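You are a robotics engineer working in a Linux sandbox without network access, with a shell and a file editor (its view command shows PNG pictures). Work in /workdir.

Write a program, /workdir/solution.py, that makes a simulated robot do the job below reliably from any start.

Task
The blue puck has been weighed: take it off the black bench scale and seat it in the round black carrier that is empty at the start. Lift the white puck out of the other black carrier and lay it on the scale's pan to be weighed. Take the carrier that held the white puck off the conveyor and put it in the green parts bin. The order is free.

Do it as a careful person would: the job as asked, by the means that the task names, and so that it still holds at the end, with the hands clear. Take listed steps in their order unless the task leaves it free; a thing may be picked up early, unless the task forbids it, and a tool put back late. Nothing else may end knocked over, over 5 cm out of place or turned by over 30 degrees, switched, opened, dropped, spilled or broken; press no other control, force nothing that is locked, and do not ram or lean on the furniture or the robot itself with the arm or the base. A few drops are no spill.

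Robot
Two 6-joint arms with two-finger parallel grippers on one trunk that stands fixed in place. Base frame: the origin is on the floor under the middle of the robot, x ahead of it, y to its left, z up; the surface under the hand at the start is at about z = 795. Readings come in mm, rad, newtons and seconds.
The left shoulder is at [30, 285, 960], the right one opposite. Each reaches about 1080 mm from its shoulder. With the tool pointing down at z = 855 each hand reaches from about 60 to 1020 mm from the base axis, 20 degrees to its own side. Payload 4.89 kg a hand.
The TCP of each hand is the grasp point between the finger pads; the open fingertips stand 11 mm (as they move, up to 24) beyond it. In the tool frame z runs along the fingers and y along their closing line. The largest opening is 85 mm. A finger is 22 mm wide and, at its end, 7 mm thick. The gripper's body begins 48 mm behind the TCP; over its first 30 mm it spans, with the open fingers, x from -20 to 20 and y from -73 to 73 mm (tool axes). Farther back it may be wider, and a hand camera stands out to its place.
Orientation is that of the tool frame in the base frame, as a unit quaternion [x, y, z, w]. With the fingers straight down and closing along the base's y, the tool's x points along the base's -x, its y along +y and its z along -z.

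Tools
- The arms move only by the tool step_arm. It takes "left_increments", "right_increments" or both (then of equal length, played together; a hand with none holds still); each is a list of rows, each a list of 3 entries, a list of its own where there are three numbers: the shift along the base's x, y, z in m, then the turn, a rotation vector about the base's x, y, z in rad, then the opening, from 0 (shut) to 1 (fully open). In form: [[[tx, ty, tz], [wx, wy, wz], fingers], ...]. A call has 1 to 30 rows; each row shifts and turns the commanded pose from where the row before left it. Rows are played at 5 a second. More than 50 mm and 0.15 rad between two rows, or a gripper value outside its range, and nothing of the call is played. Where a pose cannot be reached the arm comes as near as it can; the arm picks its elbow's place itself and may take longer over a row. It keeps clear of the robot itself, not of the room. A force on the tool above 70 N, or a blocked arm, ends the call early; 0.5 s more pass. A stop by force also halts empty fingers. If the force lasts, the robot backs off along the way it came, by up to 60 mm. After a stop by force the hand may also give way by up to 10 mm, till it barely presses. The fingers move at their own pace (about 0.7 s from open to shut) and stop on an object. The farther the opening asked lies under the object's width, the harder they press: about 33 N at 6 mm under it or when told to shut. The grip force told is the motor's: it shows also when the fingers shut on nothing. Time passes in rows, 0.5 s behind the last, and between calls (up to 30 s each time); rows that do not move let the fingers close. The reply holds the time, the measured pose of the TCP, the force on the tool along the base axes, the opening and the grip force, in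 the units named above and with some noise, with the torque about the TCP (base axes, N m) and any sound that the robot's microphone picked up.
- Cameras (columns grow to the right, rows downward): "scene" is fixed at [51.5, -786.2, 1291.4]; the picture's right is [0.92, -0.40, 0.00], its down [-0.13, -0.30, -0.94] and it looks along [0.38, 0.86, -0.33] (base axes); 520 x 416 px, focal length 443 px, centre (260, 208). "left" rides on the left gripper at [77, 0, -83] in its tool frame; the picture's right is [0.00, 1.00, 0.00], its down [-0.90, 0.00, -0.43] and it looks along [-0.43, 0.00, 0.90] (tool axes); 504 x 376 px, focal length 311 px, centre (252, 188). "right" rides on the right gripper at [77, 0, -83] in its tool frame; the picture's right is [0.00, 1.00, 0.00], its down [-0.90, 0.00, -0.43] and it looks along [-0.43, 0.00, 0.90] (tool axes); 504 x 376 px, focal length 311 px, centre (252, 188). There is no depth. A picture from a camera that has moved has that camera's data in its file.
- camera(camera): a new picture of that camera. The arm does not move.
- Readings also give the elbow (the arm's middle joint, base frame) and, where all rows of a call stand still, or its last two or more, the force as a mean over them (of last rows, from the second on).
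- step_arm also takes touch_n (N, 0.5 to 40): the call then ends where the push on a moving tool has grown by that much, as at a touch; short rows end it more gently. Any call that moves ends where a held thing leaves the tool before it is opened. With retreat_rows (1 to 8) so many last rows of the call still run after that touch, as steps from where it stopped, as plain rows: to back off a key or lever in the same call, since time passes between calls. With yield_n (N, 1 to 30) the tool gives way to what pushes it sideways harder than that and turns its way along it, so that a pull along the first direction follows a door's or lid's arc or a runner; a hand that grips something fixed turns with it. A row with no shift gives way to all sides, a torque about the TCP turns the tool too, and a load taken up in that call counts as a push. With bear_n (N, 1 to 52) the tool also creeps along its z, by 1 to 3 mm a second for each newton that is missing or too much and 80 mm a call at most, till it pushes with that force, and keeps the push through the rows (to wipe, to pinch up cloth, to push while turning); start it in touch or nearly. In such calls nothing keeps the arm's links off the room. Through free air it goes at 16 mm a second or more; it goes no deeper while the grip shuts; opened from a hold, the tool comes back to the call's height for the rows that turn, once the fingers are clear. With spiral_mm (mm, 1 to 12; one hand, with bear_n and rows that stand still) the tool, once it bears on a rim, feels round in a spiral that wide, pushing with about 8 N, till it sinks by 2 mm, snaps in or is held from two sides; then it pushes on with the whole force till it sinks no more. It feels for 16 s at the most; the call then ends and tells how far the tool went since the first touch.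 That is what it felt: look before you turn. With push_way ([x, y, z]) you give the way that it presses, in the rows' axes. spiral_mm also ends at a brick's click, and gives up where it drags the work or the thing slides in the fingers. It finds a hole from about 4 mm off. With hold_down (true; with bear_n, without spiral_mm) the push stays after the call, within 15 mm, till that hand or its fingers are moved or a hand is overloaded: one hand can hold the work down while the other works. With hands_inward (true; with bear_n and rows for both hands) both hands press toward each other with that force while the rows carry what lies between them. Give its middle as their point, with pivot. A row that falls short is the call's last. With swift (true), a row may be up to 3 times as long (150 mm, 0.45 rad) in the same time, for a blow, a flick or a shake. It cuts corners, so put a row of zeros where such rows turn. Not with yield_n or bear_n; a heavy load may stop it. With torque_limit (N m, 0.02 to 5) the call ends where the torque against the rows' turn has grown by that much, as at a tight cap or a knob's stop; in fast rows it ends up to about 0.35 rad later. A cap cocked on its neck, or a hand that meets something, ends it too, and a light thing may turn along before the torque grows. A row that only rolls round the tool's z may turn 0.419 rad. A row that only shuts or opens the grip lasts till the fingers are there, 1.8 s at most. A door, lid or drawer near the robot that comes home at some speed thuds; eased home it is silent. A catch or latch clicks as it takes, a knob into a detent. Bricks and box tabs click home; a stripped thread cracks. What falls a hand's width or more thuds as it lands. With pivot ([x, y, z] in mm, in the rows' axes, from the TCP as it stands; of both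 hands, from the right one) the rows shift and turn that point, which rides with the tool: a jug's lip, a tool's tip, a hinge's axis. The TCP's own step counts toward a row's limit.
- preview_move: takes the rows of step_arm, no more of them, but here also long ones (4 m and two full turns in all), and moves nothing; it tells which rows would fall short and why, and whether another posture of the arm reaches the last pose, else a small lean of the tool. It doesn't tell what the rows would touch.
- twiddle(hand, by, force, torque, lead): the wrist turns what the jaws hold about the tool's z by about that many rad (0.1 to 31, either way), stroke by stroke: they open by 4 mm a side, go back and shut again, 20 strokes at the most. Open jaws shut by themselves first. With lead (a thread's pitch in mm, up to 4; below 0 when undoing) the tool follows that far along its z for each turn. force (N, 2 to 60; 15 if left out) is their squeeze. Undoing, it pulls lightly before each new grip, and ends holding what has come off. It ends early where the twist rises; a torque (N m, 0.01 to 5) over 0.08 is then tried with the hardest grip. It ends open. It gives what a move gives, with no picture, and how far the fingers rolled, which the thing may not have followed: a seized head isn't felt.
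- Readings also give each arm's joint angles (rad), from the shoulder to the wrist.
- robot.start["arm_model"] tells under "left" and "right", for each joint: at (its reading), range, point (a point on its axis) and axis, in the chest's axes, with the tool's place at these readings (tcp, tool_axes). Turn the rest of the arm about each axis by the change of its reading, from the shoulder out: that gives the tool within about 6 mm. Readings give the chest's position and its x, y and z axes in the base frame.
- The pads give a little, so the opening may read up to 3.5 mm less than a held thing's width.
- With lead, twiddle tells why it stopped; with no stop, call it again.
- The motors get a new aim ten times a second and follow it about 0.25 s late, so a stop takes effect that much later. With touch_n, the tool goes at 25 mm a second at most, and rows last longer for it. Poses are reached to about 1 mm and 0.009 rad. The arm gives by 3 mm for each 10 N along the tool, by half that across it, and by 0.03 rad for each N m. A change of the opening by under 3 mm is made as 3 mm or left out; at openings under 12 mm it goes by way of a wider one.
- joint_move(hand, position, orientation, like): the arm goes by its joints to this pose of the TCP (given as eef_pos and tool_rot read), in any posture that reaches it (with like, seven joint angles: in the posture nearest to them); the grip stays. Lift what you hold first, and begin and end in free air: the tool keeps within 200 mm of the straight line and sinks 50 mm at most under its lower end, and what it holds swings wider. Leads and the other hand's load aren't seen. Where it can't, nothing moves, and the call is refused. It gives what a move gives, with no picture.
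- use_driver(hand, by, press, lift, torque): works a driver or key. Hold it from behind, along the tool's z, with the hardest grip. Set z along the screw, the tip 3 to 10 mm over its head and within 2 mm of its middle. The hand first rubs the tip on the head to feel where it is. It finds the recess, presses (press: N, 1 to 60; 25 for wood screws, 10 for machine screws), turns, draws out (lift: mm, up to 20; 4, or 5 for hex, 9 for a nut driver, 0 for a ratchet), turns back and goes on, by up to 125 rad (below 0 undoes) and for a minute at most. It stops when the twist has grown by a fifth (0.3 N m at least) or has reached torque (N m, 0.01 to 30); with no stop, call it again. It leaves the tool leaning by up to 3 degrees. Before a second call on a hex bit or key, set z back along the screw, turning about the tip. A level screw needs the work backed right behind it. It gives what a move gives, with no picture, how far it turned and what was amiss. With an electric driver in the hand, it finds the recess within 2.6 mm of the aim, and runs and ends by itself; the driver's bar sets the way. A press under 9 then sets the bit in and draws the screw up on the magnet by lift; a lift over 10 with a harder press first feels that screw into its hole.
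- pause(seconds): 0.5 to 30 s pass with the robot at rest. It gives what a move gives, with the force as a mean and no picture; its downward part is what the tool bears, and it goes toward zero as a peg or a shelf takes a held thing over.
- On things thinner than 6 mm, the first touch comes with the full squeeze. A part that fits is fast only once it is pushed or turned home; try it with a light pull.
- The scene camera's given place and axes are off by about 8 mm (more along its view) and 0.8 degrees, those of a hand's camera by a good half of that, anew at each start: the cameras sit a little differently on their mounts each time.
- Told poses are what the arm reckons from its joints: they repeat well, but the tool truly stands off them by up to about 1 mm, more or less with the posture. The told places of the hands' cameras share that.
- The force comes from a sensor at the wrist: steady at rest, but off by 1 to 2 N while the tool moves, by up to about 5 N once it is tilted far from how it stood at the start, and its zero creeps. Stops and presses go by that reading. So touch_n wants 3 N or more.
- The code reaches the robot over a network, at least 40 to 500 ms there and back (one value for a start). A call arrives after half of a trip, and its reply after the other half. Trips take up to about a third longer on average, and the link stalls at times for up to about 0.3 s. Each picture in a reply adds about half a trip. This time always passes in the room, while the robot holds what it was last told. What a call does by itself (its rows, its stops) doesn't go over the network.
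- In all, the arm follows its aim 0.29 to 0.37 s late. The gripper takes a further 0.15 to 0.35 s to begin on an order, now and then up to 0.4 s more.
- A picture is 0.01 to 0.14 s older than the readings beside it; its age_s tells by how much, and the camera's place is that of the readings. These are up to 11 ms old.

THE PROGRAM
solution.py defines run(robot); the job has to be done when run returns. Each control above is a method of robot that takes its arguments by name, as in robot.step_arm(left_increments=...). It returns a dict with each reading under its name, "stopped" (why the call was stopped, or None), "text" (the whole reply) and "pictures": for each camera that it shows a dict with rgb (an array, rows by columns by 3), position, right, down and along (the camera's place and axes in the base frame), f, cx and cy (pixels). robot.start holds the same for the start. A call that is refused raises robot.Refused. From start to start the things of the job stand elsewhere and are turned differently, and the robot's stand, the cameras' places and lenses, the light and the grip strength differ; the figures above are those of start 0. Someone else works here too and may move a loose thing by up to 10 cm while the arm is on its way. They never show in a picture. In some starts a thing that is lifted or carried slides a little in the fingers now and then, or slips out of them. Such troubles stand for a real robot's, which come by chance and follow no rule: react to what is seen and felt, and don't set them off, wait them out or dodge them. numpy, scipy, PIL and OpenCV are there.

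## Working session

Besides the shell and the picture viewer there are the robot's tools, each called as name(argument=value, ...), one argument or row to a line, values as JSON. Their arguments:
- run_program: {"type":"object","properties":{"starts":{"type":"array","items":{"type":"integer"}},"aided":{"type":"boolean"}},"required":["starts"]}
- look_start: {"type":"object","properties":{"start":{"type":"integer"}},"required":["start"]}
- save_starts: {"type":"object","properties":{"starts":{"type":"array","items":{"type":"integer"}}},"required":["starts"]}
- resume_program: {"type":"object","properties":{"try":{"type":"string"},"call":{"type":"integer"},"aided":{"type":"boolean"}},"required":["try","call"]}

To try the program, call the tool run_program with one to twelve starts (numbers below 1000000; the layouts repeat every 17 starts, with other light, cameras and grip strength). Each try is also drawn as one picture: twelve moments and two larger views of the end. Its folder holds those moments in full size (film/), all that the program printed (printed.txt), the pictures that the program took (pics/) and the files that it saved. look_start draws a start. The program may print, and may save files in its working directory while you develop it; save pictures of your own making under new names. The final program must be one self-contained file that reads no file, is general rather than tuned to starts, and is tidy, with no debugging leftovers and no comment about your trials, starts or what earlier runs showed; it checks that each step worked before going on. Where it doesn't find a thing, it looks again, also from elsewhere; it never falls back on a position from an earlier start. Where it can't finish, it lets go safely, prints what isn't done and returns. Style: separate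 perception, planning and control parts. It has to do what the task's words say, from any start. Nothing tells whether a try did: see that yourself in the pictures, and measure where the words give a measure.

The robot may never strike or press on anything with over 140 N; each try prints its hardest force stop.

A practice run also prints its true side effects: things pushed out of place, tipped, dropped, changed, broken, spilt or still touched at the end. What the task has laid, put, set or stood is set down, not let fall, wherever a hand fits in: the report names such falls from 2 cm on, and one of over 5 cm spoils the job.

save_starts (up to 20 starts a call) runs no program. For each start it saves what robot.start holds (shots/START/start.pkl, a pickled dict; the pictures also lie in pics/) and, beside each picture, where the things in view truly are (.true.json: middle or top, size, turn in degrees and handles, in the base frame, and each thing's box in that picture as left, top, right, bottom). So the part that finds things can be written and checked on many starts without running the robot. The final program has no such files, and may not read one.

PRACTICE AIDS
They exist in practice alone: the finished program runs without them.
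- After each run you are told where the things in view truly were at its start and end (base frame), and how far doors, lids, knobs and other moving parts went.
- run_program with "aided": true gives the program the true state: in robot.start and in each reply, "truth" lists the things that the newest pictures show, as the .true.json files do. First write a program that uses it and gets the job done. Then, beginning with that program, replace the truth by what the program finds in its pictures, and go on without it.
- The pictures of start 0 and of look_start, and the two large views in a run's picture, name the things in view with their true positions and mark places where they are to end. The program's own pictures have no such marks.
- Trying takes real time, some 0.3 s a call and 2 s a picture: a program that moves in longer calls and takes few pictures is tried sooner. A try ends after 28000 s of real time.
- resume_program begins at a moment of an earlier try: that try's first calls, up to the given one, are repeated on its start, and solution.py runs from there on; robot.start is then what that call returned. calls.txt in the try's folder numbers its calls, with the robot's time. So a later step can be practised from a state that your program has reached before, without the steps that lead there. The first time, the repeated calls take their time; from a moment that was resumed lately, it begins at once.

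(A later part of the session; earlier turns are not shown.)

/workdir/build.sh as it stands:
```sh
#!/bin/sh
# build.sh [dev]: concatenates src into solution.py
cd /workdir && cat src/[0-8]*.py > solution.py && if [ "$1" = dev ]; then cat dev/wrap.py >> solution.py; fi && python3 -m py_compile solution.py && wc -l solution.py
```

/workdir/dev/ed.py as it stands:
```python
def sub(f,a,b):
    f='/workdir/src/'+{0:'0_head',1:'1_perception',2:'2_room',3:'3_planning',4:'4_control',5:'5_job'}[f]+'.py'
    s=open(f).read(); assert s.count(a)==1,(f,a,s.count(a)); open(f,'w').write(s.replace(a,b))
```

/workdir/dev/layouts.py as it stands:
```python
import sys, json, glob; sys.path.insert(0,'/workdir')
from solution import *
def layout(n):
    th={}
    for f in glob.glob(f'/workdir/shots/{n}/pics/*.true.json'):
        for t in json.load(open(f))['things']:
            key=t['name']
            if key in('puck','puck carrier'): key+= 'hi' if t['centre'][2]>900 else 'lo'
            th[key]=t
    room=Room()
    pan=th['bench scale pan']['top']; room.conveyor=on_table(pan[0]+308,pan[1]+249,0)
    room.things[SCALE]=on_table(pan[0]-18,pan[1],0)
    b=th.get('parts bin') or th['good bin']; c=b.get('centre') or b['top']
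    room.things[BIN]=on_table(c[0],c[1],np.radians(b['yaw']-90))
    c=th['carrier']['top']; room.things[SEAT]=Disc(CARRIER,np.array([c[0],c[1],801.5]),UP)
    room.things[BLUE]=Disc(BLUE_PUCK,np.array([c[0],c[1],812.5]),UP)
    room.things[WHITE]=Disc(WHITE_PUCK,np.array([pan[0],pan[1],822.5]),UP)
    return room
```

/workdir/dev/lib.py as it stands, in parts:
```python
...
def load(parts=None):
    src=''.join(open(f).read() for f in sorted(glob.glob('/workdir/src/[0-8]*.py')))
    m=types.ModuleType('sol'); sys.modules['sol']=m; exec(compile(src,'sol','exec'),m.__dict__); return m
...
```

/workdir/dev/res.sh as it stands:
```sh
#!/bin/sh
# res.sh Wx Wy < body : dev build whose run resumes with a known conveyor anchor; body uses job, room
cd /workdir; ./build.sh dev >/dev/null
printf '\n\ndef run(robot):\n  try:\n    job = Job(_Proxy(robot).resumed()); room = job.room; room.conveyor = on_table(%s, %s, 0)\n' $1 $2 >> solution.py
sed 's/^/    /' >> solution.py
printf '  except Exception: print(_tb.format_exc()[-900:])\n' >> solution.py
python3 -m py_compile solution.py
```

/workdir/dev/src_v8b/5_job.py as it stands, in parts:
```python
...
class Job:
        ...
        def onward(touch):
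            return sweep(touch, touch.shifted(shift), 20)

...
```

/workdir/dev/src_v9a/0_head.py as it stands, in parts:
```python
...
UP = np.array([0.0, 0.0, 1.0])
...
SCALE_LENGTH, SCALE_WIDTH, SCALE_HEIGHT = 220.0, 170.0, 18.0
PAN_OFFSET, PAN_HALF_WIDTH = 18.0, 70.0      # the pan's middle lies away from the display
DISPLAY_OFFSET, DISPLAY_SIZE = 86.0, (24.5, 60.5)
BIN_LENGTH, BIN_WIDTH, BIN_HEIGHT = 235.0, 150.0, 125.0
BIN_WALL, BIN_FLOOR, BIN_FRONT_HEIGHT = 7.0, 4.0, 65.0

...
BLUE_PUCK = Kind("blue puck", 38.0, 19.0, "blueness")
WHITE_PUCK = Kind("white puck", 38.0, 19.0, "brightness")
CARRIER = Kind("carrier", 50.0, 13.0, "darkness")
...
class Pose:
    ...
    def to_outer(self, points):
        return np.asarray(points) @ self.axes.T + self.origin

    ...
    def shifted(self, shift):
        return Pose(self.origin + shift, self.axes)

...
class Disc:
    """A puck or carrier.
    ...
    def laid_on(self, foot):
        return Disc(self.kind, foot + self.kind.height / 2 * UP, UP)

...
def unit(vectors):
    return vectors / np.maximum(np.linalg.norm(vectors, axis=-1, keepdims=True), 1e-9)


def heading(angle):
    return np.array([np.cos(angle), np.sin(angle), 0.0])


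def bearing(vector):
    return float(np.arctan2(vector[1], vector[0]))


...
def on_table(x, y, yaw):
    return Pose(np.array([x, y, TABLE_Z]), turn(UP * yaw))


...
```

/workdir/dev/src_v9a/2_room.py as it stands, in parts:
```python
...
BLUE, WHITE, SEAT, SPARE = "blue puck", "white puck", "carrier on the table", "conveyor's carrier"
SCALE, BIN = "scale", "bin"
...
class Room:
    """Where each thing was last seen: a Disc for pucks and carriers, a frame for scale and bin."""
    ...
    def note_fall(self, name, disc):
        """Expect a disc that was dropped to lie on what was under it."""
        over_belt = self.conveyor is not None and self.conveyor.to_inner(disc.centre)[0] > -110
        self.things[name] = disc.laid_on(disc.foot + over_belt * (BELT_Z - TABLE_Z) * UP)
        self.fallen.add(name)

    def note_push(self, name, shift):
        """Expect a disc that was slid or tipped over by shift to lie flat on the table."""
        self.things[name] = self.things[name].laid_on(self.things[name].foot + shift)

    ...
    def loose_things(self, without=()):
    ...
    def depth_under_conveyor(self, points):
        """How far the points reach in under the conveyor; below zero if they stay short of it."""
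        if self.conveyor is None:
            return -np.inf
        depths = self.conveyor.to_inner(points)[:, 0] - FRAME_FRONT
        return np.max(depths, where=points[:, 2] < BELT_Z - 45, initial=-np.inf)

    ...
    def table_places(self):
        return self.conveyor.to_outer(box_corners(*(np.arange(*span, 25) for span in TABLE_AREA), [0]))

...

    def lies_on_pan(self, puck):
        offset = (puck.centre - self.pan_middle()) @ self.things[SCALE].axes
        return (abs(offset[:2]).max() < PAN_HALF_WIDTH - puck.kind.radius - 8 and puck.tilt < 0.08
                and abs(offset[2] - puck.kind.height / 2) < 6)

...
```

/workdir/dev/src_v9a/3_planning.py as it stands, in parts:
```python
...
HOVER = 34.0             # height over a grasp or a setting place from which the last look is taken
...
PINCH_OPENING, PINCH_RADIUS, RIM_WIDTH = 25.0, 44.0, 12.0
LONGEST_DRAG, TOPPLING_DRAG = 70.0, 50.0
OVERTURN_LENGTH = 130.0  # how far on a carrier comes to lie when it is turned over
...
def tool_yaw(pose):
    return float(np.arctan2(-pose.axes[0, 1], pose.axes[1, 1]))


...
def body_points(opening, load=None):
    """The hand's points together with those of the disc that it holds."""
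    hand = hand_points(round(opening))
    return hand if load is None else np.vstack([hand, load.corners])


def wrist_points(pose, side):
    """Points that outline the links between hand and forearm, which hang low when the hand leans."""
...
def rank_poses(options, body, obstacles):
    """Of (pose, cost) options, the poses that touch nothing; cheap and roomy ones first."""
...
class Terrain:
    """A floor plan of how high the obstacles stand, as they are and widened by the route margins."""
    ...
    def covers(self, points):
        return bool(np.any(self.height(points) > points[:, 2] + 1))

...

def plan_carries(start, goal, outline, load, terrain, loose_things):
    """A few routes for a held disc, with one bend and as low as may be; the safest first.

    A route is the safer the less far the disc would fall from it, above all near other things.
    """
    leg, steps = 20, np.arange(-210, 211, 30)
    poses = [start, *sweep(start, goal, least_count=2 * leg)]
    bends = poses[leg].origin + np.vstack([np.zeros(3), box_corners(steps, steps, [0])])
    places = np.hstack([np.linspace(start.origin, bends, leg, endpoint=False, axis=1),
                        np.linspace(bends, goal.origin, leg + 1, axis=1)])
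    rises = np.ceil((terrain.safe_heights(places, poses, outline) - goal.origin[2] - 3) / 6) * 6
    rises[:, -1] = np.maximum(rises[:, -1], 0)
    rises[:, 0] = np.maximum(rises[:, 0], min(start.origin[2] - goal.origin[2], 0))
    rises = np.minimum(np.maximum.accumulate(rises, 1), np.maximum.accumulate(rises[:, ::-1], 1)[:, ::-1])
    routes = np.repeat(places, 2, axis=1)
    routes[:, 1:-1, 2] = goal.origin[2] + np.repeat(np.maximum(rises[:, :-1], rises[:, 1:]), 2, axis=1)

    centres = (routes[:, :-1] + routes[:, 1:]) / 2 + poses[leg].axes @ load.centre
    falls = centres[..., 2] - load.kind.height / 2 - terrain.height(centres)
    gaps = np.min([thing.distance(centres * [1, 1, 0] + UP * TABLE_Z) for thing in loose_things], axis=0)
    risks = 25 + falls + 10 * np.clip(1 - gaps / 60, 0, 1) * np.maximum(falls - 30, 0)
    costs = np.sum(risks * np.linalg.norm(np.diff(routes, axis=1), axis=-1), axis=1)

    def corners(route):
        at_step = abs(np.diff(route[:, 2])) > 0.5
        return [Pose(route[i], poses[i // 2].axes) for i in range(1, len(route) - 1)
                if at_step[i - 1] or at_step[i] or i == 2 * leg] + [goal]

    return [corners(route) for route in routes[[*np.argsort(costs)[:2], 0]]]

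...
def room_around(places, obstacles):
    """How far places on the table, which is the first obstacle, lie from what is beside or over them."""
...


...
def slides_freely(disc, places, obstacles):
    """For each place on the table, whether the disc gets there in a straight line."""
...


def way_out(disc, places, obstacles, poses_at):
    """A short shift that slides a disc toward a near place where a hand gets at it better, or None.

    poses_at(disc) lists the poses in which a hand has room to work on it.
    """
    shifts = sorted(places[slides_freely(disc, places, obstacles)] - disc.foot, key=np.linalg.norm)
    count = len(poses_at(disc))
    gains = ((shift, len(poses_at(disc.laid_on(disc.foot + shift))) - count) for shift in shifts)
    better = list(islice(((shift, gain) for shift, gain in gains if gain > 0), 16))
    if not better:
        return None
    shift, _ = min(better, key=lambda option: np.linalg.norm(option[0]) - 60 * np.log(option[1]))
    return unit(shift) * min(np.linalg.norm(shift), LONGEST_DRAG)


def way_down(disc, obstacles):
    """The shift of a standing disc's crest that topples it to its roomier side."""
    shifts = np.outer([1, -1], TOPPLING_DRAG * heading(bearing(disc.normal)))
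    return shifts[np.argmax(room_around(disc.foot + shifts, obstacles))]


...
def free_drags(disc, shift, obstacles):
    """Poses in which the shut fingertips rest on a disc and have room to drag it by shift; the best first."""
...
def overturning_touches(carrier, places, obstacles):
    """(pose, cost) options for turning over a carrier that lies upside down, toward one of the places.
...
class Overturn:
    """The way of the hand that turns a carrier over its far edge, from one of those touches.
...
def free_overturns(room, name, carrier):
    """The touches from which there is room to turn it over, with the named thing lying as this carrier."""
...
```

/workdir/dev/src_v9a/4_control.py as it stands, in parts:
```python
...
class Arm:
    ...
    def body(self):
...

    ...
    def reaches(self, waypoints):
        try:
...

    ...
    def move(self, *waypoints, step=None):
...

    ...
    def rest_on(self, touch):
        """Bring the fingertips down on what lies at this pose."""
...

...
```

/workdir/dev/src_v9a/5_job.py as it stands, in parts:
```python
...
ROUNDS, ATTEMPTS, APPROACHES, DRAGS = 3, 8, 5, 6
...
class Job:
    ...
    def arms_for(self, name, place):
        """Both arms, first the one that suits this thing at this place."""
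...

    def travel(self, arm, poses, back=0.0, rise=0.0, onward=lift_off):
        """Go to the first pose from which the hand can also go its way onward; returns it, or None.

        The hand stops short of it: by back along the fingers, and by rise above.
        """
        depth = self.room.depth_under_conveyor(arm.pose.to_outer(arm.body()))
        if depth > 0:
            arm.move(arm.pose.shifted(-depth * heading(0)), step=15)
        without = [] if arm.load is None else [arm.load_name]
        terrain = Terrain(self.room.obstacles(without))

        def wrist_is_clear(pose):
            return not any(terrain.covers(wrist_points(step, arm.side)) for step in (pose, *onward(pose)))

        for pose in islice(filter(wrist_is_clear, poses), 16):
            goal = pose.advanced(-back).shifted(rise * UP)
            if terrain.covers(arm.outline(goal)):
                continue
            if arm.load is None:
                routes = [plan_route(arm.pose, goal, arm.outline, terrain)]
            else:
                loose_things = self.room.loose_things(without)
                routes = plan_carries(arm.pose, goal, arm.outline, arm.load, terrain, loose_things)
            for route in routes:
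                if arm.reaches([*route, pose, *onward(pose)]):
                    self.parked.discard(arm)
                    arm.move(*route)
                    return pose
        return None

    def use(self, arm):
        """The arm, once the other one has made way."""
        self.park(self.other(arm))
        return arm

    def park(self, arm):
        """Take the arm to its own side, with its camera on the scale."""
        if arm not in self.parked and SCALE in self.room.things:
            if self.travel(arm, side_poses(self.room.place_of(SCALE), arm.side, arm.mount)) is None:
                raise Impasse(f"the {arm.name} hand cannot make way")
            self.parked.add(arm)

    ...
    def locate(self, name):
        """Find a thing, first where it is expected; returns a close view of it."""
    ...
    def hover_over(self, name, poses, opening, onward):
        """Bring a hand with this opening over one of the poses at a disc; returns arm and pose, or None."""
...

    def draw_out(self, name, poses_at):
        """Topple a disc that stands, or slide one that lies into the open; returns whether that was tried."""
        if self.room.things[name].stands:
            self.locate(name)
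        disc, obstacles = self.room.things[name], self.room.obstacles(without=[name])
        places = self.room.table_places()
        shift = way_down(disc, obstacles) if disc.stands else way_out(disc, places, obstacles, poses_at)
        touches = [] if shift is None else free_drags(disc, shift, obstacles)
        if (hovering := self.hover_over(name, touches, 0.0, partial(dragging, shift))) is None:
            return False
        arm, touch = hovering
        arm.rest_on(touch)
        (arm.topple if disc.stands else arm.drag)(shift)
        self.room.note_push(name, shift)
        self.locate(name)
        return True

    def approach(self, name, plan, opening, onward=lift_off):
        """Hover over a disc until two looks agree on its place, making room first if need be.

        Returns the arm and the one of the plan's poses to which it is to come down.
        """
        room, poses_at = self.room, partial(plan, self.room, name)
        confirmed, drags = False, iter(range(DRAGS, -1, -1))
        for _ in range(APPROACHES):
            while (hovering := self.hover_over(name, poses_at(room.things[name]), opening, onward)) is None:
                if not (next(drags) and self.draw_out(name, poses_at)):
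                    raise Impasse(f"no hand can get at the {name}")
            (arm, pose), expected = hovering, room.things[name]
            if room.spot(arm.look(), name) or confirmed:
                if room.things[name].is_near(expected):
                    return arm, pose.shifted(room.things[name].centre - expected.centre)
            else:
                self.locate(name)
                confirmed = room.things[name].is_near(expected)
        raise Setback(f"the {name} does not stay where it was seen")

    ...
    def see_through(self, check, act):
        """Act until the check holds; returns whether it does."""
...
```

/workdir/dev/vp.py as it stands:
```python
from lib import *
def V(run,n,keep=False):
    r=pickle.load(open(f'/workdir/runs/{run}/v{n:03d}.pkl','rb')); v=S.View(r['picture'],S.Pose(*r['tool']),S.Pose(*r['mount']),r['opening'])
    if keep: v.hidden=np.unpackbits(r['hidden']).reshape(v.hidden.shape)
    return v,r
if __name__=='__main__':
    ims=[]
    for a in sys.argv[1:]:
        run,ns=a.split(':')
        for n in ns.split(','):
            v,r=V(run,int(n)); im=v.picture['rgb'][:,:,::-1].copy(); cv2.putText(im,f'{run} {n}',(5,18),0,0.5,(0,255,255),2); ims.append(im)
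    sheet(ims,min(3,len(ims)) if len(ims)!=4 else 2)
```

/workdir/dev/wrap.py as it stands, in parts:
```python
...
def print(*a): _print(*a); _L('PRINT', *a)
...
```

```bash
cd /workdir; python3 - <<'E'
import json,glob
for n in (0,3):
    seen=set()
    for f in glob.glob(f'shots/{n}/pics/*.true.json'):
        for t in json.load(open(f))['things']:
            if t['name'] not in seen:
                seen.add(t['name']); print(n,{k:v for k,v in t.items() if k not in('box',)})
E
grep -n "PIC\|spot scale" runs/068_start134/log.txt | head -20; cd dev; python3 vp.py 068_start134:1,2,5
```

```text
0 {'name': 'puck', 'centre': [488.0, -135.0, 822.0], 'size': [76.0, 76.0, 19.0], 'yaw': -90.0, 'tilt': 0, 'foot_top_z': [813.0, 832.0]}
0 {'name': 'carrier', 'top': [266.0, -159.0, 803.0], 'size': [79.0, 79.0], 'yaw': 57.0}
0 {'name': 'bench scale pan', 'top': [488.0, -135.0, 813.0], 'size': [146.0, 140.0], 'yaw': -90.0}
0 {'name': 'puck carrier', 'centre': [796.0, 114.0, 952.0], 'size': [100.0, 100.0, 13.0], 'yaw': -90.0, 'tilt': 0, 'foot_top_z': [945.0, 958.0]}
0 {'name': 'good bin', 'top': [332.0, 181.0, 799.0], 'size': [136.0, 221.0], 'yaw': -175.0}
0 {'name': 'start button', 'centre': [689.0, -355.0, 874.0], 'handles': [[689.0, -355.0, 878.0]], 'moves': 'slides', 'axis': [0.0, 0.0, -1.0], 'now': -0.0, 'shut_open': [0.0, 4.0]}
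0 {'name': 'stop button', 'centre': [689.0, -417.0, 874.0], 'handles': [[689.0, -417.0, 878.0]], 'moves': 'slides', 'axis': [0.0, 0.0, -1.0], 'now': -0.0, 'shut_open': [0.0, 4.0]}
0 {'name': 'reset button', 'centre': [689.0, -479.0, 874.0], 'handles': [[689.0, -479.0, 878.0]], 'moves': 'slides', 'axis': [0.0, 0.0, -1.0], 'now': -0.0, 'shut_open': [0.0, 4.0]}
0 {'name': 'direction switch', 'centre': [790.0, -370.0, 881.0], 'handles': [[790.0, -370.0, 887.0]], 'moves': 'turns', 'axis': [0.0, 0.0, -1.0], 'pivot': [790.0, -370.0, 865.0], 'now': -30.0, 'shut_open': [-30.0, 30.0]}
0 {'name': 'jog button', 'centre': [689.0, -541.0, 874.0], 'handles': [[689.0, -541.0, 878.0]], 'moves': 'slides', 'axis': [0.0, 0.0, -1.0], 'now': -0.0, 'shut_open': [0.0, 4.0]}
0 {'name': 'camera hold switch', 'centre': [790.0, -465.0, 881.0], 'handles': [[790.0, -465.0, 887.0]], 'moves': 'turns', 'axis': [0.0, 0.0, -1.0], 'pivot': [790.0, -465.0, 865.0], 'now': -30.0, 'shut_open': [-30.0, 30.0]}
0 {'name': 'parts bin', 'centre': [332.0, 181.0, 857.0], 'size': [150.0, 235.0, 125.0], 'yaw': -175.0, 'tilt': 0, 'foot_top_z': [795.0, 920.0], 'handles': [[322.0, 295.0, 860.0]]}
0 {'name': 'read button', 'centre': [689.0, -603.0, 874.0], 'handles': [[689.0, -603.0, 878.0]], 'moves': 'slides', 'axis': [0.0, 0.0, -1.0], 'now': -0.0, 'shut_open': [0.0, 4.0]}
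0 {'name': 'speed dial', 'centre': [790.0, -560.0, 881.0], 'handles': [[790.0, -560.0, 887.0]], 'moves': 'turns', 'axis': [0.0, 0.0, -1.0], 'pivot': [790.0, -560.0, 865.0], 'now': 0.0, 'shut_open': [-60.0, 60.0]}
0 {'name': 'bench scale', 'centre': [470.0, -135.0, 804.0], 'size': [170.0, 220.0, 18.0], 'yaw': -90.0, 'tilt': 0, 'foot_top_z': [795.0, 813.0]}
3 {'name': 'puck', 'centre': [538.0, -85.0, 822.0], 'size': [76.0, 76.0, 19.0], 'yaw': -90.0, 'tilt': 0, 'foot_top_z': [813.0, 832.0]}
3 {'name': 'carrier', 'top': [483.0, -320.0, 803.0], 'size': [79.0, 79.0], 'yaw': -7.0}
3 {'name': 'bench scale pan', 'top': [538.0, -85.0, 813.0], 'size': [146.0, 140.0], 'yaw': -90.0}
3 {'name': 'puck carrier', 'centre': [846.0, 164.0, 952.0], 'size': [100.0, 100.0, 13.0], 'yaw': -90.0, 'tilt': 0, 'foot_top_z': [945.0, 958.0]}
3 {'name': 'good bin', 'top': [488.0, 154.0, 799.0], 'size': [136.0, 221.0], 'yaw': -163.0}
3 {'name': 'parts bin', 'centre': [488.0, 154.0, 857.0], 'size': [150.0, 235.0, 125.0], 'yaw': -163.0, 'tilt': 0, 'foot_top_z': [795.0, 920.0], 'handles': [[455.0, 263.0, 860.0]]}
3 {'name': 'bench scale tare button', 'centre': [434.0, -140.0, 814.0], 'handles': [[434.0, -140.0, 816.0]], 'moves': 'slides', 'axis': [0.0, 0.0, -1.0], 'now': -0.0, 'shut_open': [0.0, 2.0]}
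3 {'name': 'start button', 'centre': [739.0, -305.0, 874.0], 'handles': [[739.0, -305.0, 878.0]], 'moves': 'slides', 'axis': [0.0, 0.0, -1.0], 'now': -0.0, 'shut_open': [0.0, 4.0]}
3 {'name': 'bench scale', 'centre': [520.0, -85.0, 804.0], 'size': [170.0, 220.0, 18.0], 'yaw': -90.0, 'tilt': 0, 'foot_top_z': [795.0, 813.0]}
3 {'name': 'stop button', 'centre': [739.0, -367.0, 874.0], 'handles': [[739.0, -367.0, 878.0]], 'moves': 'slides', 'axis': [0.0, 0.0, -1.0], 'now': -0.0, 'shut_open': [0.0, 4.0]}
2:4 PIC 0 right [376.6, -219.0, 1175.6]  | 
5:   spot scale [575.1, -136.3, 795.0] yaw -0.2 0.3s
8:10 PIC 1 left [355.3, 270.8, 1175.1]  | 
11:14 PIC 2 left [384.4, 152.7, 1194.0]  | 
15:19 PIC 3 left [750.9, 161.0, 1225.7]  | 
20:25 PIC 4 left [815.8, 114.8, 1159.2]  | 
24:31 PIC 5 right [383.6, -185.5, 973.2]  | 
27:35 PIC 6 right [622.1, -130.5, 921.2]  | 
30:39 PIC 7 right [589.5, -135.3, 867.8]  | 
42:52 PIC 8 right [382.1, -185.3, 972.6]  | 
45:56 PIC 9 right [440.2, -185.9, 901.6]  | 
48:60 PIC 10 right [513.6, -191.1, 921.4]  | 
51:64 PIC 11 right [483.0, -195.9, 869.3]  | 
58:72 PIC 12 right [371.6, -189.8, 858.8] held [0.4, 0.0, 11.8] tilt 0 sup 0.92 | 
66:81 PIC 13 right [381.1, -184.5, 972.8]  | 
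69:85 PIC 14 right [401.1, -185.6, 910.4]  | 
75:93 PIC 15 left [815.9, 114.7, 1158.9]  | 
81:100 PIC 16 left [889.6, 114.5, 1009.8]  | 
88:108 PIC 17 right [567.7, -446.0, 1217.9]  | 
89:   spot scale [570.5, -130.6, 795.0] yaw 0.1 0.9s
```

View /workdir/dev/z.png

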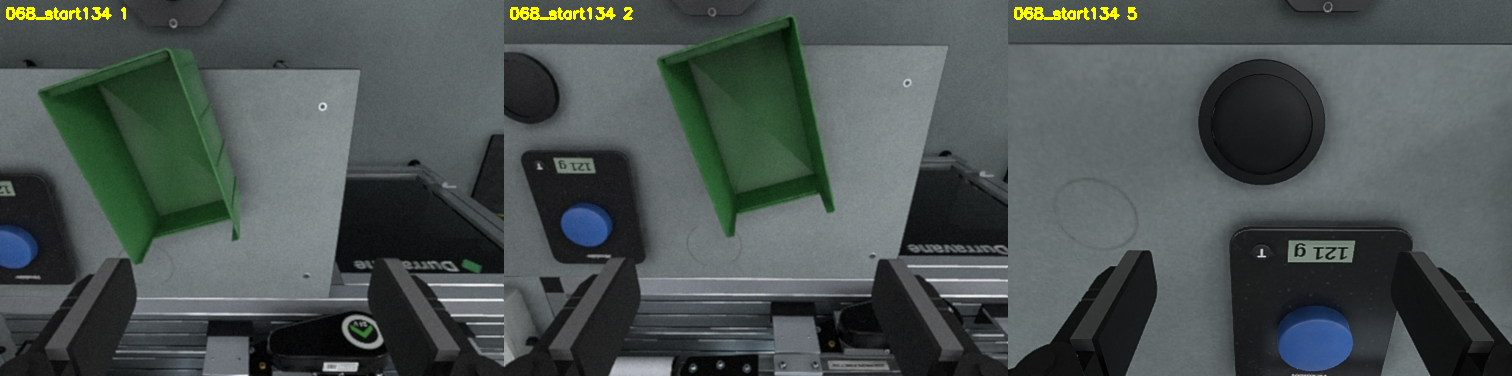

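```bash
cd /workdir/dev; PYTHONPATH=. python3 - <<'E'
from ed import sub
sub(0,'''DISPLAY_OFFSET, DISPLAY_SIZE = 86.0, (24.5, 60.5)
''','''DISPLAY_OFFSET, DISPLAY_SIZE = 86.0, (24.5, 60.5)
BUTTON_ASIDE, BUTTON_RADIUS = 55.0, 10.0     # the tare button lies beside the display
''')
sub(2,'''    def lies_on_pan(self, puck):''','''    def tare_button(self):
        return self.things[SCALE].to_outer([-DISPLAY_OFFSET, -BUTTON_ASIDE, SCALE_HEIGHT])

    def lies_on_pan(self, puck):''')
sub(3,'''def plan_carries(start, goal, outline, load, terrain, loose_things):
    """A few routes for a held disc, with one bend and as low as may be; the safest first.

    A route is the safer the less far the disc would fall from it, above all near other things.
    """''','''def plan_carries(start, goal, outline, load, terrain, loose_things, button):
    """A few routes for a held disc, with one bend and as low as may be; the safest first.

    A route is the safer the less far the disc would fall from it, above all near other things,
    and the less of it leads over the button.
    """''')
sub(3,'''    risks = 25 + falls + 10 * np.clip(1 - gaps / 60, 0, 1) * np.maximum(falls - 30, 0)
''','''    over_button = np.linalg.norm((centres - button)[..., :2], axis=-1) < load.kind.radius + BUTTON_RADIUS
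    risks = 25 + falls + 10 * np.clip(1 - gaps / 60, 0, 1) * np.maximum(falls - 30, 0) + 200 * over_button
''')
sub(3,'''def way_out(disc, places, obstacles, poses_at):
    """A short shift that slides a disc toward a near place where a hand gets at it better, or None.

    poses_at(disc) lists the poses in which a hand has room to work on it.
    """
    shifts = sorted(places[slides_freely(disc, places, obstacles)] - disc.foot, key=np.linalg.norm)
    count = len(poses_at(disc))
    gains = ((shift, len(poses_at(disc.laid_on(disc.foot + shift))) - count) for shift in shifts)
    better = list(islice(((shift, gain) for shift, gain in gains if gain > 0), 16))
    if not better:
        return None
    shift, _ = min(better, key=lambda option: np.linalg.norm(option[0]) - 60 * np.log(option[1]))
    return unit(shift) * min(np.linalg.norm(shift), LONGEST_DRAG)


def way_down(disc, obstacles):
    """The shift of a standing disc's crest that topples it to its roomier side."""
    shifts = np.outer([1, -1], TOPPLING_DRAG * heading(bearing(disc.normal)))
    return shifts[np.argmax(room_around(disc.foot + shifts, obstacles))]
''','''def ways_out(disc, places, obstacles, poses_at):
    """Shifts that slide a disc to where a hand has room to work on it, each with the hand's poses there.

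    poses_at(disc) lists such poses. Short shifts and those with a wide choice of poses come first.
    """
    shifts = sorted(places[slides_freely(disc, places, obstacles)] - disc.foot, key=np.linalg.norm)
    ways = ((shift, poses) for shift in shifts if np.linalg.norm(shift) > SHORTEST_DRAG
            and (poses := poses_at(disc.laid_on(disc.foot + shift))))
    while batch := list(islice(ways, 16)):
        yield from sorted(batch, key=lambda way: np.linalg.norm(way[0]) - 60 * np.log(len(way[1])))


def ways_down(disc, obstacles):
    """The shifts of a standing disc's crest that topple it; first the one to its roomier side."""
    shifts = np.outer([1, -1], TOPPLING_DRAG * heading(bearing(disc.normal)))
    return shifts[np.argsort(-room_around(disc.foot + shifts, obstacles))]
''')
sub(3,'''LONGEST_DRAG, TOPPLING_DRAG = 70.0, 50.0''','''SHORTEST_DRAG, LONGEST_DRAG, TOPPLING_DRAG = 20.0, 90.0, 50.0''')
sub(5,'''    def travel(self, arm, poses, back=0.0, rise=0.0, onward=lift_off):
        """Go to the first pose from which the hand can also go its way onward; returns it, or None.

        The hand stops short of it: by back along the fingers, and by rise above.
        """
        depth = self.room.depth_under_conveyor(arm.pose.to_outer(arm.body()))
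        if depth > 0:
            arm.move(arm.pose.shifted(-depth * heading(0)), step=15)
        without = [] if arm.load is None else [arm.load_name]
        terrain = Terrain(self.room.obstacles(without))
''','''    def find_way(self, arm, poses, back=0.0, rise=0.0, onward=lift_off):
        """The first pose from which the hand can also go its way onward, with a route to it; or None.

        The route stops short of the pose: by back along the fingers, and by rise above.
        """
        room, without = self.room, [] if arm.load is None else [arm.load_name]
        terrain = Terrain(room.obstacles(without))
''')
sub(5,'''                loose_things = self.room.loose_things(without)
                routes = plan_carries(arm.pose, goal, arm.outline, arm.load, terrain, loose_things)
            for route in routes:
                if arm.reaches([*route, pose, *onward(pose)]):
                    self.parked.discard(arm)
                    arm.move(*route)
                    return pose
        return None
''','''                routes = plan_carries(arm.pose, goal, arm.outline, arm.load, terrain,
                                      room.loose_things(without), room.tare_button())
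            for route in routes:
                if arm.reaches([*route, pose, *onward(pose)]):
                    return pose, route
        return None

    def travel(self, arm, poses, **manner):
        """Go the way that find_way gives in this manner; returns the pose that it leads to, or None."""
        depth = self.room.depth_under_conveyor(arm.pose.to_outer(arm.body()))
        if depth > 0:
            arm.move(arm.pose.shifted(-depth * heading(0)), step=15)
        if (way := self.find_way(arm, poses, **manner)) is None:
            return None
        pose, route = way
        self.parked.discard(arm)
        arm.move(*route)
        return pose
''')
sub(5,'''    def draw_out(self, name, poses_at):
        """Topple a disc that stands, or slide one that lies into the open; returns whether that was tried."""
        if self.room.things[name].stands:
            self.locate(name)
        disc, obstacles = self.room.things[name], self.room.obstacles(without=[name])
        places = self.room.table_places()
        shift = way_down(disc, obstacles) if disc.stands else way_out(disc, places, obstacles, poses_at)
        touches = [] if shift is None else free_drags(disc, shift, obstacles)
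        if (hovering := self.hover_over(name, touches, 0.0, partial(dragging, shift))) is None:
            return False
        arm, touch = hovering
        arm.rest_on(touch)
        (arm.topple if disc.stands else arm.drag)(shift)
        self.room.note_push(name, shift)
        self.locate(name)
        return True
''','''    def helpful_shifts(self, name, poses_at, onward):
        """Shifts that topple a disc that stands, or slide one that lies to where an arm gets at it."""
        disc, obstacles = self.room.things[name], self.room.obstacles(without=[name])
        if disc.stands:
            yield from ways_down(disc, obstacles)
            return
        for shift, poses in ways_out(disc, self.room.table_places(), obstacles, poses_at):
            arm = self.use(self.arms_for(name, disc.foot + shift)[0])
            if self.find_way(arm, poses, back=HOVER, onward=onward):
                yield unit(shift) * min(np.linalg.norm(shift), LONGEST_DRAG)

    def draw_out(self, name, poses_at, onward):
        """Topple or slide a disc that no hand gets at; returns whether that was tried."""
        if self.room.things[name].stands:
            self.locate(name)
        disc = self.room.things[name]
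        for shift in islice(self.helpful_shifts(name, poses_at, onward), APPROACHES):
            touches = free_drags(disc, shift, self.room.obstacles(without=[name]))
            if hovering := self.hover_over(name, touches, 0.0, partial(dragging, shift)):
                arm, touch = hovering
                arm.rest_on(touch)
                (arm.topple if disc.stands else arm.drag)(shift)
                self.room.note_push(name, shift)
                self.locate(name)
                return True
        return False
''')
sub(5,"self.draw_out(name, poses_at))","self.draw_out(name, poses_at, onward))")
E
cat > b_139.txt <<'E'
room.things[BIN] = on_table(488, 154, np.radians(107)); room.things[SCALE] = on_table(520, -85, 0)
room.things[SEAT] = Disc(CARRIER, np.array([483, -320, 801.5]), UP)
room.things[BLUE] = Disc(BLUE_PUCK, np.array([483, -320, 812.5]), UP)
room.things[WHITE] = Disc(WHITE_PUCK, np.array([538, -85, 822.5]), UP)
room.note_fall(SPARE, Disc(CARRIER, np.array([690, 165, 900.]), UP))
job.parked.add(job.right)
print(job.see_through(job.spare_is_in_bin, job.bin_spare))
E
./res.sh 846 164 < b_139.txt; sed -n 136,141p ../runs/068_start139/calls.txt | cut -c1-120
```

```text
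136 208.2 s preview_move
137 210.7 s step_arm
138 212.4 s step_arm
139 214.3 s pause
140 214.9 s preview_move
141 217.4 s step_arm
```

resume_program(
  try="068_start139",
  call=139,
)

```text
start 139: the program ran to its end; ended at 323 s after 76 calls; force stops 0; side effects: none; picture: runs/069_start139/film.png
truly, at the start (base frame, mm): puck middle [538.0, -85.0, 822.0], turned -90.0 degrees; carrier top [483.0, -320.0, 803.0], turned -7.0 degrees; puck middle [846.0, 164.0, 963.0], turned -90.0 degrees; bench scale pan top [538.0, -85.0, 813.0], turned -90.0 degrees; puck carrier middle [846.0, 164.0, 952.0], turned -90.0 degrees; good bin top [488.0, 154.0, 799.0], turned -163.0 degrees; parts bin middle [488.0, 154.0, 857.0], turned -163.0 degrees; puck carrier middle [483.0, -320.0, 801.0], turned -7.0 degrees; bench scale tare button middle [434.0, -140.0, 814.0], slid to -0.0 (shut 0.0, open 2.0); start button middle [739.0, -305.0, 874.0], slid to -0.0 (shut 0.0, open 4.0); stop button middle [739.0, -367.0, 874.0], slid to -0.0 (shut 0.0, open 4.0); bench scale middle [520.0, -85.0, 804.0], turned -90.0 degrees; reset button middle [739.0, -429.0, 874.0], slid to -0.0 (shut 0.0, open 4.0)
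truly, at the end (base frame, mm): puck middle [483.0, -320.0, 812.0], turned -86.0 degrees; carrier top [483.0, -320.0, 803.0], turned -7.0 degrees; puck middle [538.0, -85.0, 822.0], turned -90.0 degrees; bench scale pan top [538.0, -85.0, 813.0], turned -90.0 degrees; puck carrier middle [678.0, 254.0, 801.0], turned -87.0 degrees; parts bin middle [488.0, 154.0, 857.0], turned -163.0 degrees; stop button middle [739.0, -367.0, 874.0], slid to -0.0 (shut 0.0, open 4.0); reset button middle [739.0, -429.0, 874.0], slid to -0.0 (shut 0.0, open 4.0); start button middle [739.0, -305.0, 874.0], slid to -0.0 (shut 0.0, open 4.0); puck carrier middle [483.0, -320.0, 801.0], turned -7.0 degrees; bench scale middle [520.0, -85.0, 804.0], turned -90.0 degrees
truly, parts that move: bench scale tare button slides from 0 (shut) to 2 (open) mm: -0 at the start, -0 to -0 on the way, -0 at the end; start button slides from 0 (shut) to 4 (open) mm: -0 at the start, -0 to -0 on the way, -0 at the end; stop button slides from 0 (shut) to 4 (open) mm: -0 at the start, -0 to -0 on the way, -0 at the end; reset button slides from 0 (shut) to 4 (open) mm: -0 at the start, -0 to -0 on the way, -0 at the end; read button slides from 0 (shut) to 4 (open) mm: -0 at the start, -0 to -0 on the way, -0 at the end; direction switch turns from -30 (shut) to 30 (open) degrees: -30 at the start, -30 to -30 on the way, -30 at the end; camera hold switch turns from -30 (shut) to 30 (open) degrees: -30 at the start, -30 to -30 on the way, -30 at the end; zero button slides from 0 (shut) to 4 (open) mm: -0 at the start, -0 to -0 on the way, -0 at the end
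Setback: the fingers met something on their way down to the conveyor's carrier.
Setback: no hand can get at the conveyor's carrier.
False
```

```bash
cd /workdir; cut -c1-200 runs/069_start139/log.txt | tail -75
```

```text
2 t220.4 left 7  [693.1, 165.7, 1005.5] yaw 0 tip 0 F [-0.2, -0.6, 0.0] o 85.1 
4 PIC 0 left [693.0, 165.6, 1005.6]  | 
   spot conveyor's carrier [692.7, 167.3, 803.9] tilt 0 sup 0.92 0.1s
6 t226.1 left 7  [452.8, 150.1, 1192.7] yaw 0 tip 0 F [0.2, 0.0, -0.2] o 85.1 
8 PIC 1 left [453.2, 150.0, 1192.8]  | 
   spot bin [488.9, 152.8, 795.0] yaw 107.0 0.2s
9 t232.1 left 1  [453.2, 150.0, 1192.8] yaw 0 tip 0 F [0.2, -0.4, -0.3] o 24.9 
11 t236.2 left 12  [654.9, 144.9, 862.8] yaw -60 tip 0 F [0.6, 0.1, 0.6] o 24.9 
13 PIC 2 left [655.0, 145.0, 863.2]  | 
   spot conveyor's carrier [692.2, 169.1, 800.1] tilt 0 sup 0.87 0.1s
14 t239.8 left 1  [654.4, 147.2, 859.8] yaw -60 tip 0 F [0.2, -0.1, 0.4] o 24.9 
15 t243.3 left 13 {'touch_n': 4.0} [654.2, 146.9, 831.5] yaw -60 tip 0 F [0.0, -0.2, 1.0] o 24.9 stopped in row 12 (left hand): the force on the tool changed by as much as was a
PRINT Setback: the fingers met something on their way down to the conveyor's carrier.
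16 t244.7 left 1  [654.3, 147.0, 851.8] yaw -60 tip 0 F [0.0, -0.3, -0.3] o 24.9 
18 t248.3 left 10  [692.6, 163.5, 1013.2] yaw 0 tip 0 F [-0.1, -0.2, -0.4] o 24.9 
19 t250.4 left 1  [692.6, 163.3, 1012.9] yaw 0 tip 0 F [-0.1, 0.1, -0.3] o 85.1 
21 PIC 3 left [692.6, 163.3, 1013.0]  | 
   spot conveyor's carrier [692.5, 168.8, 799.7] tilt 0 sup 0.90 0.1s
23 t255.8 left 7  [453.8, 146.7, 1196.6] yaw 0 tip 0 F [0.3, 0.1, -0.4] o 85.1 
25 PIC 4 left [453.8, 146.7, 1196.9]  | 
   spot bin [488.6, 152.8, 795.0] yaw 107.0 0.2s
27 t270.7 left 1  [453.8, 146.7, 1196.9] yaw 0 tip 0 F [0.1, 0.1, -0.1] o 0.0 
29 t274.4 left 11  [675.0, 198.4, 864.0] yaw -30 tip 22 F [0.8, 0.2, 0.9] o 0.0 
30 t275.8 left 1  [676.1, 199.1, 864.3] yaw -30 tip 22 F [0.5, 0.0, 0.8] o 0.0 
31 t279.6 left 15 {'touch_n': 4.0} [686.6, 192.3, 833.9] yaw -30 tip 22 F [0.6, -0.2, 1.4] o 0.0 stopped in row 14 (left hand): the force on the tool changed by as much as was a
32 t282.3 left 8 {'bear_n': 42.0, 'push_way': [-0.0, -0.0, -1.0]} [686.2, 192.5, 833.6] yaw -30 tip 23 F [-8.5, 1.2, 41.5] o 0.0 
33 t286.0 left 13  [666.0, 276.3, 833.3] yaw -30 tip 24 F [5.4, -9.7, 43.2] o 0.0 
34 t288.7 left 8 {'bear_n': 4.0, 'push_way': [-0.0, -0.0, -1.0]} [662.6, 278.9, 833.8] yaw -30 tip 22 F [2.3, -0.9, 3.6] o 0.0 
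35 t290.8 left 5  [650.5, 285.9, 863.1] yaw -30 tip 22 F [0.7, 0.0, 0.0] o 0.0 
37 t294.0 left 7  [668.8, 248.5, 1014.5] yaw 0 tip 0 F [0.5, 0.2, -0.2] o 0.0 
38 t296.3 left 1  [668.9, 248.7, 1014.7] yaw 0 tip 0 F [0.4, 0.1, -0.1] o 85.1 
40 PIC 5 left [668.9, 248.7, 1014.7]  | 
   spot conveyor's carrier [679.0, 253.7, 799.1] tilt 0 sup 0.89 0.1s
41 preview left left hand would fall short: row 13, 14, 15 (row 13: the arm would meet the robot's body; short by 7.0 mm and 0.0 rad; another posture of the arm reach
42 preview left left hand would fall short: row 14, 15 (row 14: the arm would meet the robot's body; short by 41.0 mm and 0.0 rad; another posture of the arm reaches 
43 preview left left hand would fall short: row 13, 14, 15 (row 13: the arm would meet the robot's body; short by 17.0 mm and 0.0 rad; no clear posture reaches the la
44 preview left left hand would fall short: row 13, 14, 15 (row 13: the arm would meet the robot's body; short by 12.0 mm and 0.0 rad; no clear posture reaches the la
45 preview left left hand would fall short: row 13, 14, 15 (row 13: the arm would meet the robot's body; short by 19.0 mm and 0.0 rad; no clear posture reaches the la
46 preview left left hand would fall short: row 14, 15 (row 14: the arm would meet the robot's body; short by 34.0 mm and 0.0 rad; another posture of the arm reaches 
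47 preview left left hand would fall short: row 13, 14, 15 (row 13: the arm would meet the robot's body; short by 33.0 mm and 0.0 rad; no clear posture reaches the la
48 preview left left hand would fall short: row 13, 14, 15 (row 13: the arm would meet the robot's body; short by 21.0 mm and 0.0 rad; no clear posture reaches the la
49 preview left left hand would fall short: row 12, 13, 14, 15 (row 12: the arm would meet the robot's body; short by 17.0 mm and 0.0 rad; no clear posture reaches th
50 preview left left hand would fall short: row 12, 13, 14, 15 (row 12: the arm would meet the robot's body; short by 10.0 mm and 0.0 rad; no clear posture reaches th
51 preview left left hand would fall short: row 12, 13, 14, 15 (row 12: the arm would meet the robot's body; short by 17.0 mm and 0.0 rad; no clear posture reaches th
52 preview left left hand would fall short: row 14, 15, 16 (row 14: the arm would meet the robot's body; short by 11.0 mm and 0.0 rad; another posture of the arm reac
53 preview left left hand would fall short: row 14, 15, 16 (row 14: the arm would meet the robot's body; short by 14.0 mm and 0.0 rad; another posture of the arm reac
54 preview left left hand would fall short: row 13, 14, 15 (row 13: the arm would meet the robot's body; short by 16.0 mm and 0.0 rad; another posture of the arm reac
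55 preview left left hand would fall short: row 12, 13, 14, 15 (row 12: the arm would meet the robot's body; short by 34.0 mm and 0.0 rad; no clear posture reaches th
56 preview left left hand would fall short: row 12, 13, 14, 15 (row 12: the arm would meet the robot's body; short by 22.0 mm and 0.0 rad; no clear posture reaches th
57 preview left left hand would fall short: row 12, 13, 14, 15 (row 12: the arm would meet the robot's body; short by 46.0 mm and 0.035 rad; no clear posture reaches 
58 preview left left hand would fall short: row 12, 13, 14, 15 (row 12: the arm would meet the robot's body; short by 41.0 mm and 0.0 rad; no clear posture reaches th
59 preview left left hand would fall short: row 12, 13, 14, 15 (row 12: the arm would meet the robot's body; short by 46.0 mm and 0.035 rad; no clear posture reaches 
60 preview left left hand would fall short: row 13, 14, 15, 16 (row 13: the arm would meet the robot's body; short by 8.0 mm and 0.0 rad; no clear posture reaches the
61 preview left left hand would fall short: row 13, 14, 15, 16 (row 13: the arm would meet the robot's body; short by 13.0 mm and 0.0 rad; no clear posture reaches th
62 preview left left hand would fall short: row 14, 15, 16 (row 14: the arm would meet the robot's body; short by 8.0 mm and 0.0 rad; another posture of the arm reach
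63 preview left left hand would fall short: row 15, 16 (row 15: the arm would meet the robot's body; short by 16.0 mm and 0.0 rad; no clear posture reaches the last p
64 preview left left hand would fall short: row 12, 13, 14, 15 (row 12: the arm would meet the robot's body; short by 20.0 mm and 0.0 rad; another posture of the arm 
65 preview left left hand would fall short: row 11, 12, 13, 14, 15 (row 11: the arm would meet the robot's body; short by 8.0 mm and 0.14 rad; no clear posture reache
66 preview left left hand would fall short: row 11, 12, 13, 14, 15 (row 11: the arm would meet the robot's body; short by 6.0 mm and 0.105 rad; no clear posture reach
67 preview left left hand would fall short: row 11, 12, 13, 14, 15 (row 11: the arm would meet the robot's body; short by 13.0 mm and 0.209 rad; no clear posture reac
68 preview left left hand would fall short: row 11, 12, 13, 14, 15 (row 11: the arm would meet the robot's body; short by 14.0 mm and 0.227 rad; no clear posture reac
69 preview left left hand would fall short: row 11, 12, 13, 14, 15 (row 11: the arm would meet the robot's body; short by 14.0 mm and 0.227 rad; no clear posture reac
70 preview left left hand would fall short: row 15, 16 (row 15: joint 6 at its end (1 is at the shoulder); short by 19.0 mm and 0.0 rad; another posture of the arm re
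71 preview left left hand would fall short: row 13, 14, 15, 16 (row 13: the arm would meet the robot's body; short by 29.0 mm and 0.0 rad; no clear posture reaches th
72 preview left left hand would fall short: row 13, 14, 15, 16 (row 13: the arm would meet the robot's body; short by 43.0 mm and 0.0 rad; no clear posture reaches th
PRINT Setback: no hand can get at the conveyor's carrier.
73 t322.4 left 1  [669.1, 248.7, 1034.4] yaw 0 tip 0 F [-0.1, 0.1, -0.2] o 85.1 
PRINT False
```

```bash
cd /workdir/dev; cat > t24.py <<'E'
from layouts import *
room=Room(); room.conveyor=on_table(846,164,0)
exec(''.join(open('b_139.txt').readlines()[:4]))
obs=room.obstacles(); T=Terrain(obs); P=room.table_places()
for f in [(679,254),(641,339),(591,364),(521,364),(441,364),(366,339)]:
    d=Disc(CARRIER,np.array([*f,801.5]),UP)
    opts=overturning_touches(d,P,obs)
    r=rank_poses(opts,body_points(85),obs)
    fr=free_overturns(room,SPARE,d)
    desc=lambda p:(int(round(np.degrees(bearing(Overturn(p).way)))),int(round(np.degrees(tool_yaw(p)))),int(round(np.degrees(np.arccos(-p.axes[2,2])))))
    print(f,len(opts),len(r),len(fr),'ways',sorted({desc(p)[0] for p,_ in opts}))
    print('   free ways',sorted({desc(p)[0] for p in fr}))
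    print('   wrist ok',[desc(p) for p in fr if not any(T.covers(wrist_points(s,1)) for s in (p,*Overturn(p).waypoints))])
    print('   wrist ok R',[desc(p) for p in fr if not any(T.covers(wrist_points(s,-1)) for s in (p,*Overturn(p).waypoints))])
E
python3 t24.py; grep -h "bear_n': 42" -B2 ../runs/06[0-8]*/log.txt | grep "left 2[0-9] \|left 3[0-9] \|right 2[0-9] \|right 3[0-9] " | cut -c1-170
```

```text
(679, 254) 15 2 0 ways [-105, -90, 120, 135]
   free ways []
   wrist ok []
   wrist ok R []
(641, 339) 12 3 0 ways [-105, -90, 165]
   free ways []
   wrist ok []
   wrist ok R []
(591, 364) 18 18 5 ways [-180, -165, -75, -60, 180]
   free ways [-180, -165]
   wrist ok [(-180, -90, 5), (-165, -75, 13), (-180, -90, 13), (-165, -75, 22), (-180, -90, 22)]
   wrist ok R [(-180, -90, 22)]
(521, 364) 18 14 6 ways [-180, -165, -30, 180]
   free ways [-180, -165]
   wrist ok [(-165, -75, 5), (-180, -90, 5), (-165, -75, 13), (-180, -90, 13), (-165, -75, 22), (-180, -90, 22)]
   wrist ok R [(-180, -90, 22)]
(441, 364) 24 19 12 ways [-180, -165, -150, 0, 180]
   free ways [-180, -165, -150, 180]
   wrist ok [(-150, -60, 5), (-165, -75, 5), (-180, -90, 5), (180, 90, 5), (-165, 105, 5), (-150, -60, 13), (-165, -75, 13), (-180, -90, 13), (180, 90, 13), (-150, -60, 22), (-165, -75, 22), (-180, -90, 22)]
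   wrist ok R [(-180, -90, 5), (180, 90, 5), (-180, -90, 13), (-165, -75, 22), (-180, -90, 22)]
(366, 339) 15 12 9 ways [-120, 0, 15]
   free ways [-120, 0, 15]
   wrist ok [(-120, -30, 5), (15, -75, 5), (0, -90, 5), (-120, -30, 13), (15, -75, 13), (-120, -30, 22), (0, -90, 13), (15, -75, 22), (0, -90, 22)]
   wrist ok R [(-120, -30, 5), (15, -75, 5), (0, -90, 5), (-120, -30, 13), (15, -75, 13), (-120, -30, 22), (0, -90, 13), (15, -75, 22)]
64 t233.1 left 29 {'bear_n': 42.0, 'push_way': [-0.0, -0.0, -1.0]} [710.7, 125.6, 852.0] yaw 0 tip 56 F [-3.5, -4.7, 47.5] o 86.8 
101 t297.1 left 29 {'bear_n': 42.0, 'push_way': [-0.0, -0.0, -1.0]} [691.5, 99.9, 852.9] yaw -14 tip 55 F [4.6, 4.7, 47.7] o 86.1 
52 t283.6 left 29 {'bear_n': 42.0, 'push_way': [-0.0, -0.0, -1.0]} [641.2, 332.4, 854.8] yaw 0 tip 56 F [-2.2, 2.8, 45.9] o 86.0 
109 t387.2 left 29 {'bear_n': 42.0, 'push_way': [-0.0, -0.0, -1.0]} [623.0, 225.5, 853.2] yaw 0 tip 55 F [-7.0, 5.7, 47.1] o 86.0 
161 t383.9 left 29 {'bear_n': 42.0, 'push_way': [-0.0, -0.0, -1.0]} [593.4, 148.5, 852.4] yaw 14 tip 55 F [-2.2, -4.2, 49.2] o 86.4 
200 t446.1 left 29 {'bear_n': 42.0, 'push_way': [-0.0, -0.0, -1.0]} [583.1, 232.0, 852.2] yaw 0 tip 55 F [-5.3, -5.4, 50.9] o 86.8 
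236 t506.6 left 29 {'bear_n': 42.0, 'push_way': [-0.0, -0.0, -1.0]} [573.0, 212.2, 853.0] yaw -16 tip 56 F [-4.1, 6.7, 48.2] o 86.0 
85 t410.4 left 29 {'bear_n': 42.0, 'push_way': [-0.0, -0.0, -1.0]} [678.0, 198.9, 855.3] yaw 0 tip 56 F [-3.3, 5.9, 47.5] o 84.5 
137 t499.8 left 29 {'bear_n': 42.0, 'push_way': [-0.0, -0.0, -1.0]} [668.2, 199.2, 853.7] yaw 1 tip 55 F [-2.0, 3.2, 47.7] o 85.1 
153 t194.6 left 29 {'bear_n': 42.0, 'push_way': [-0.0, -0.0, -1.0]} [741.9, 150.4, 855.8] yaw 13 tip 59 F [0.6, -6.1, 48.2] o 86.0 
146 t237.5 left 29 {'bear_n': 42.0, 'push_way': [-0.0, -0.0, -1.0]} [657.9, 193.1, 854.1] yaw 2 tip 55 F [-2.1, 1.4, 48.7] o 85.6 
198 t243.0 left 29 {'bear_n': 42.0, 'push_way': [-0.0, -0.0, -1.0]} [533.9, 160.5, 852.8] yaw 107 tip 59 F [13.9, 2.2, 51.2] o 84.0 
```

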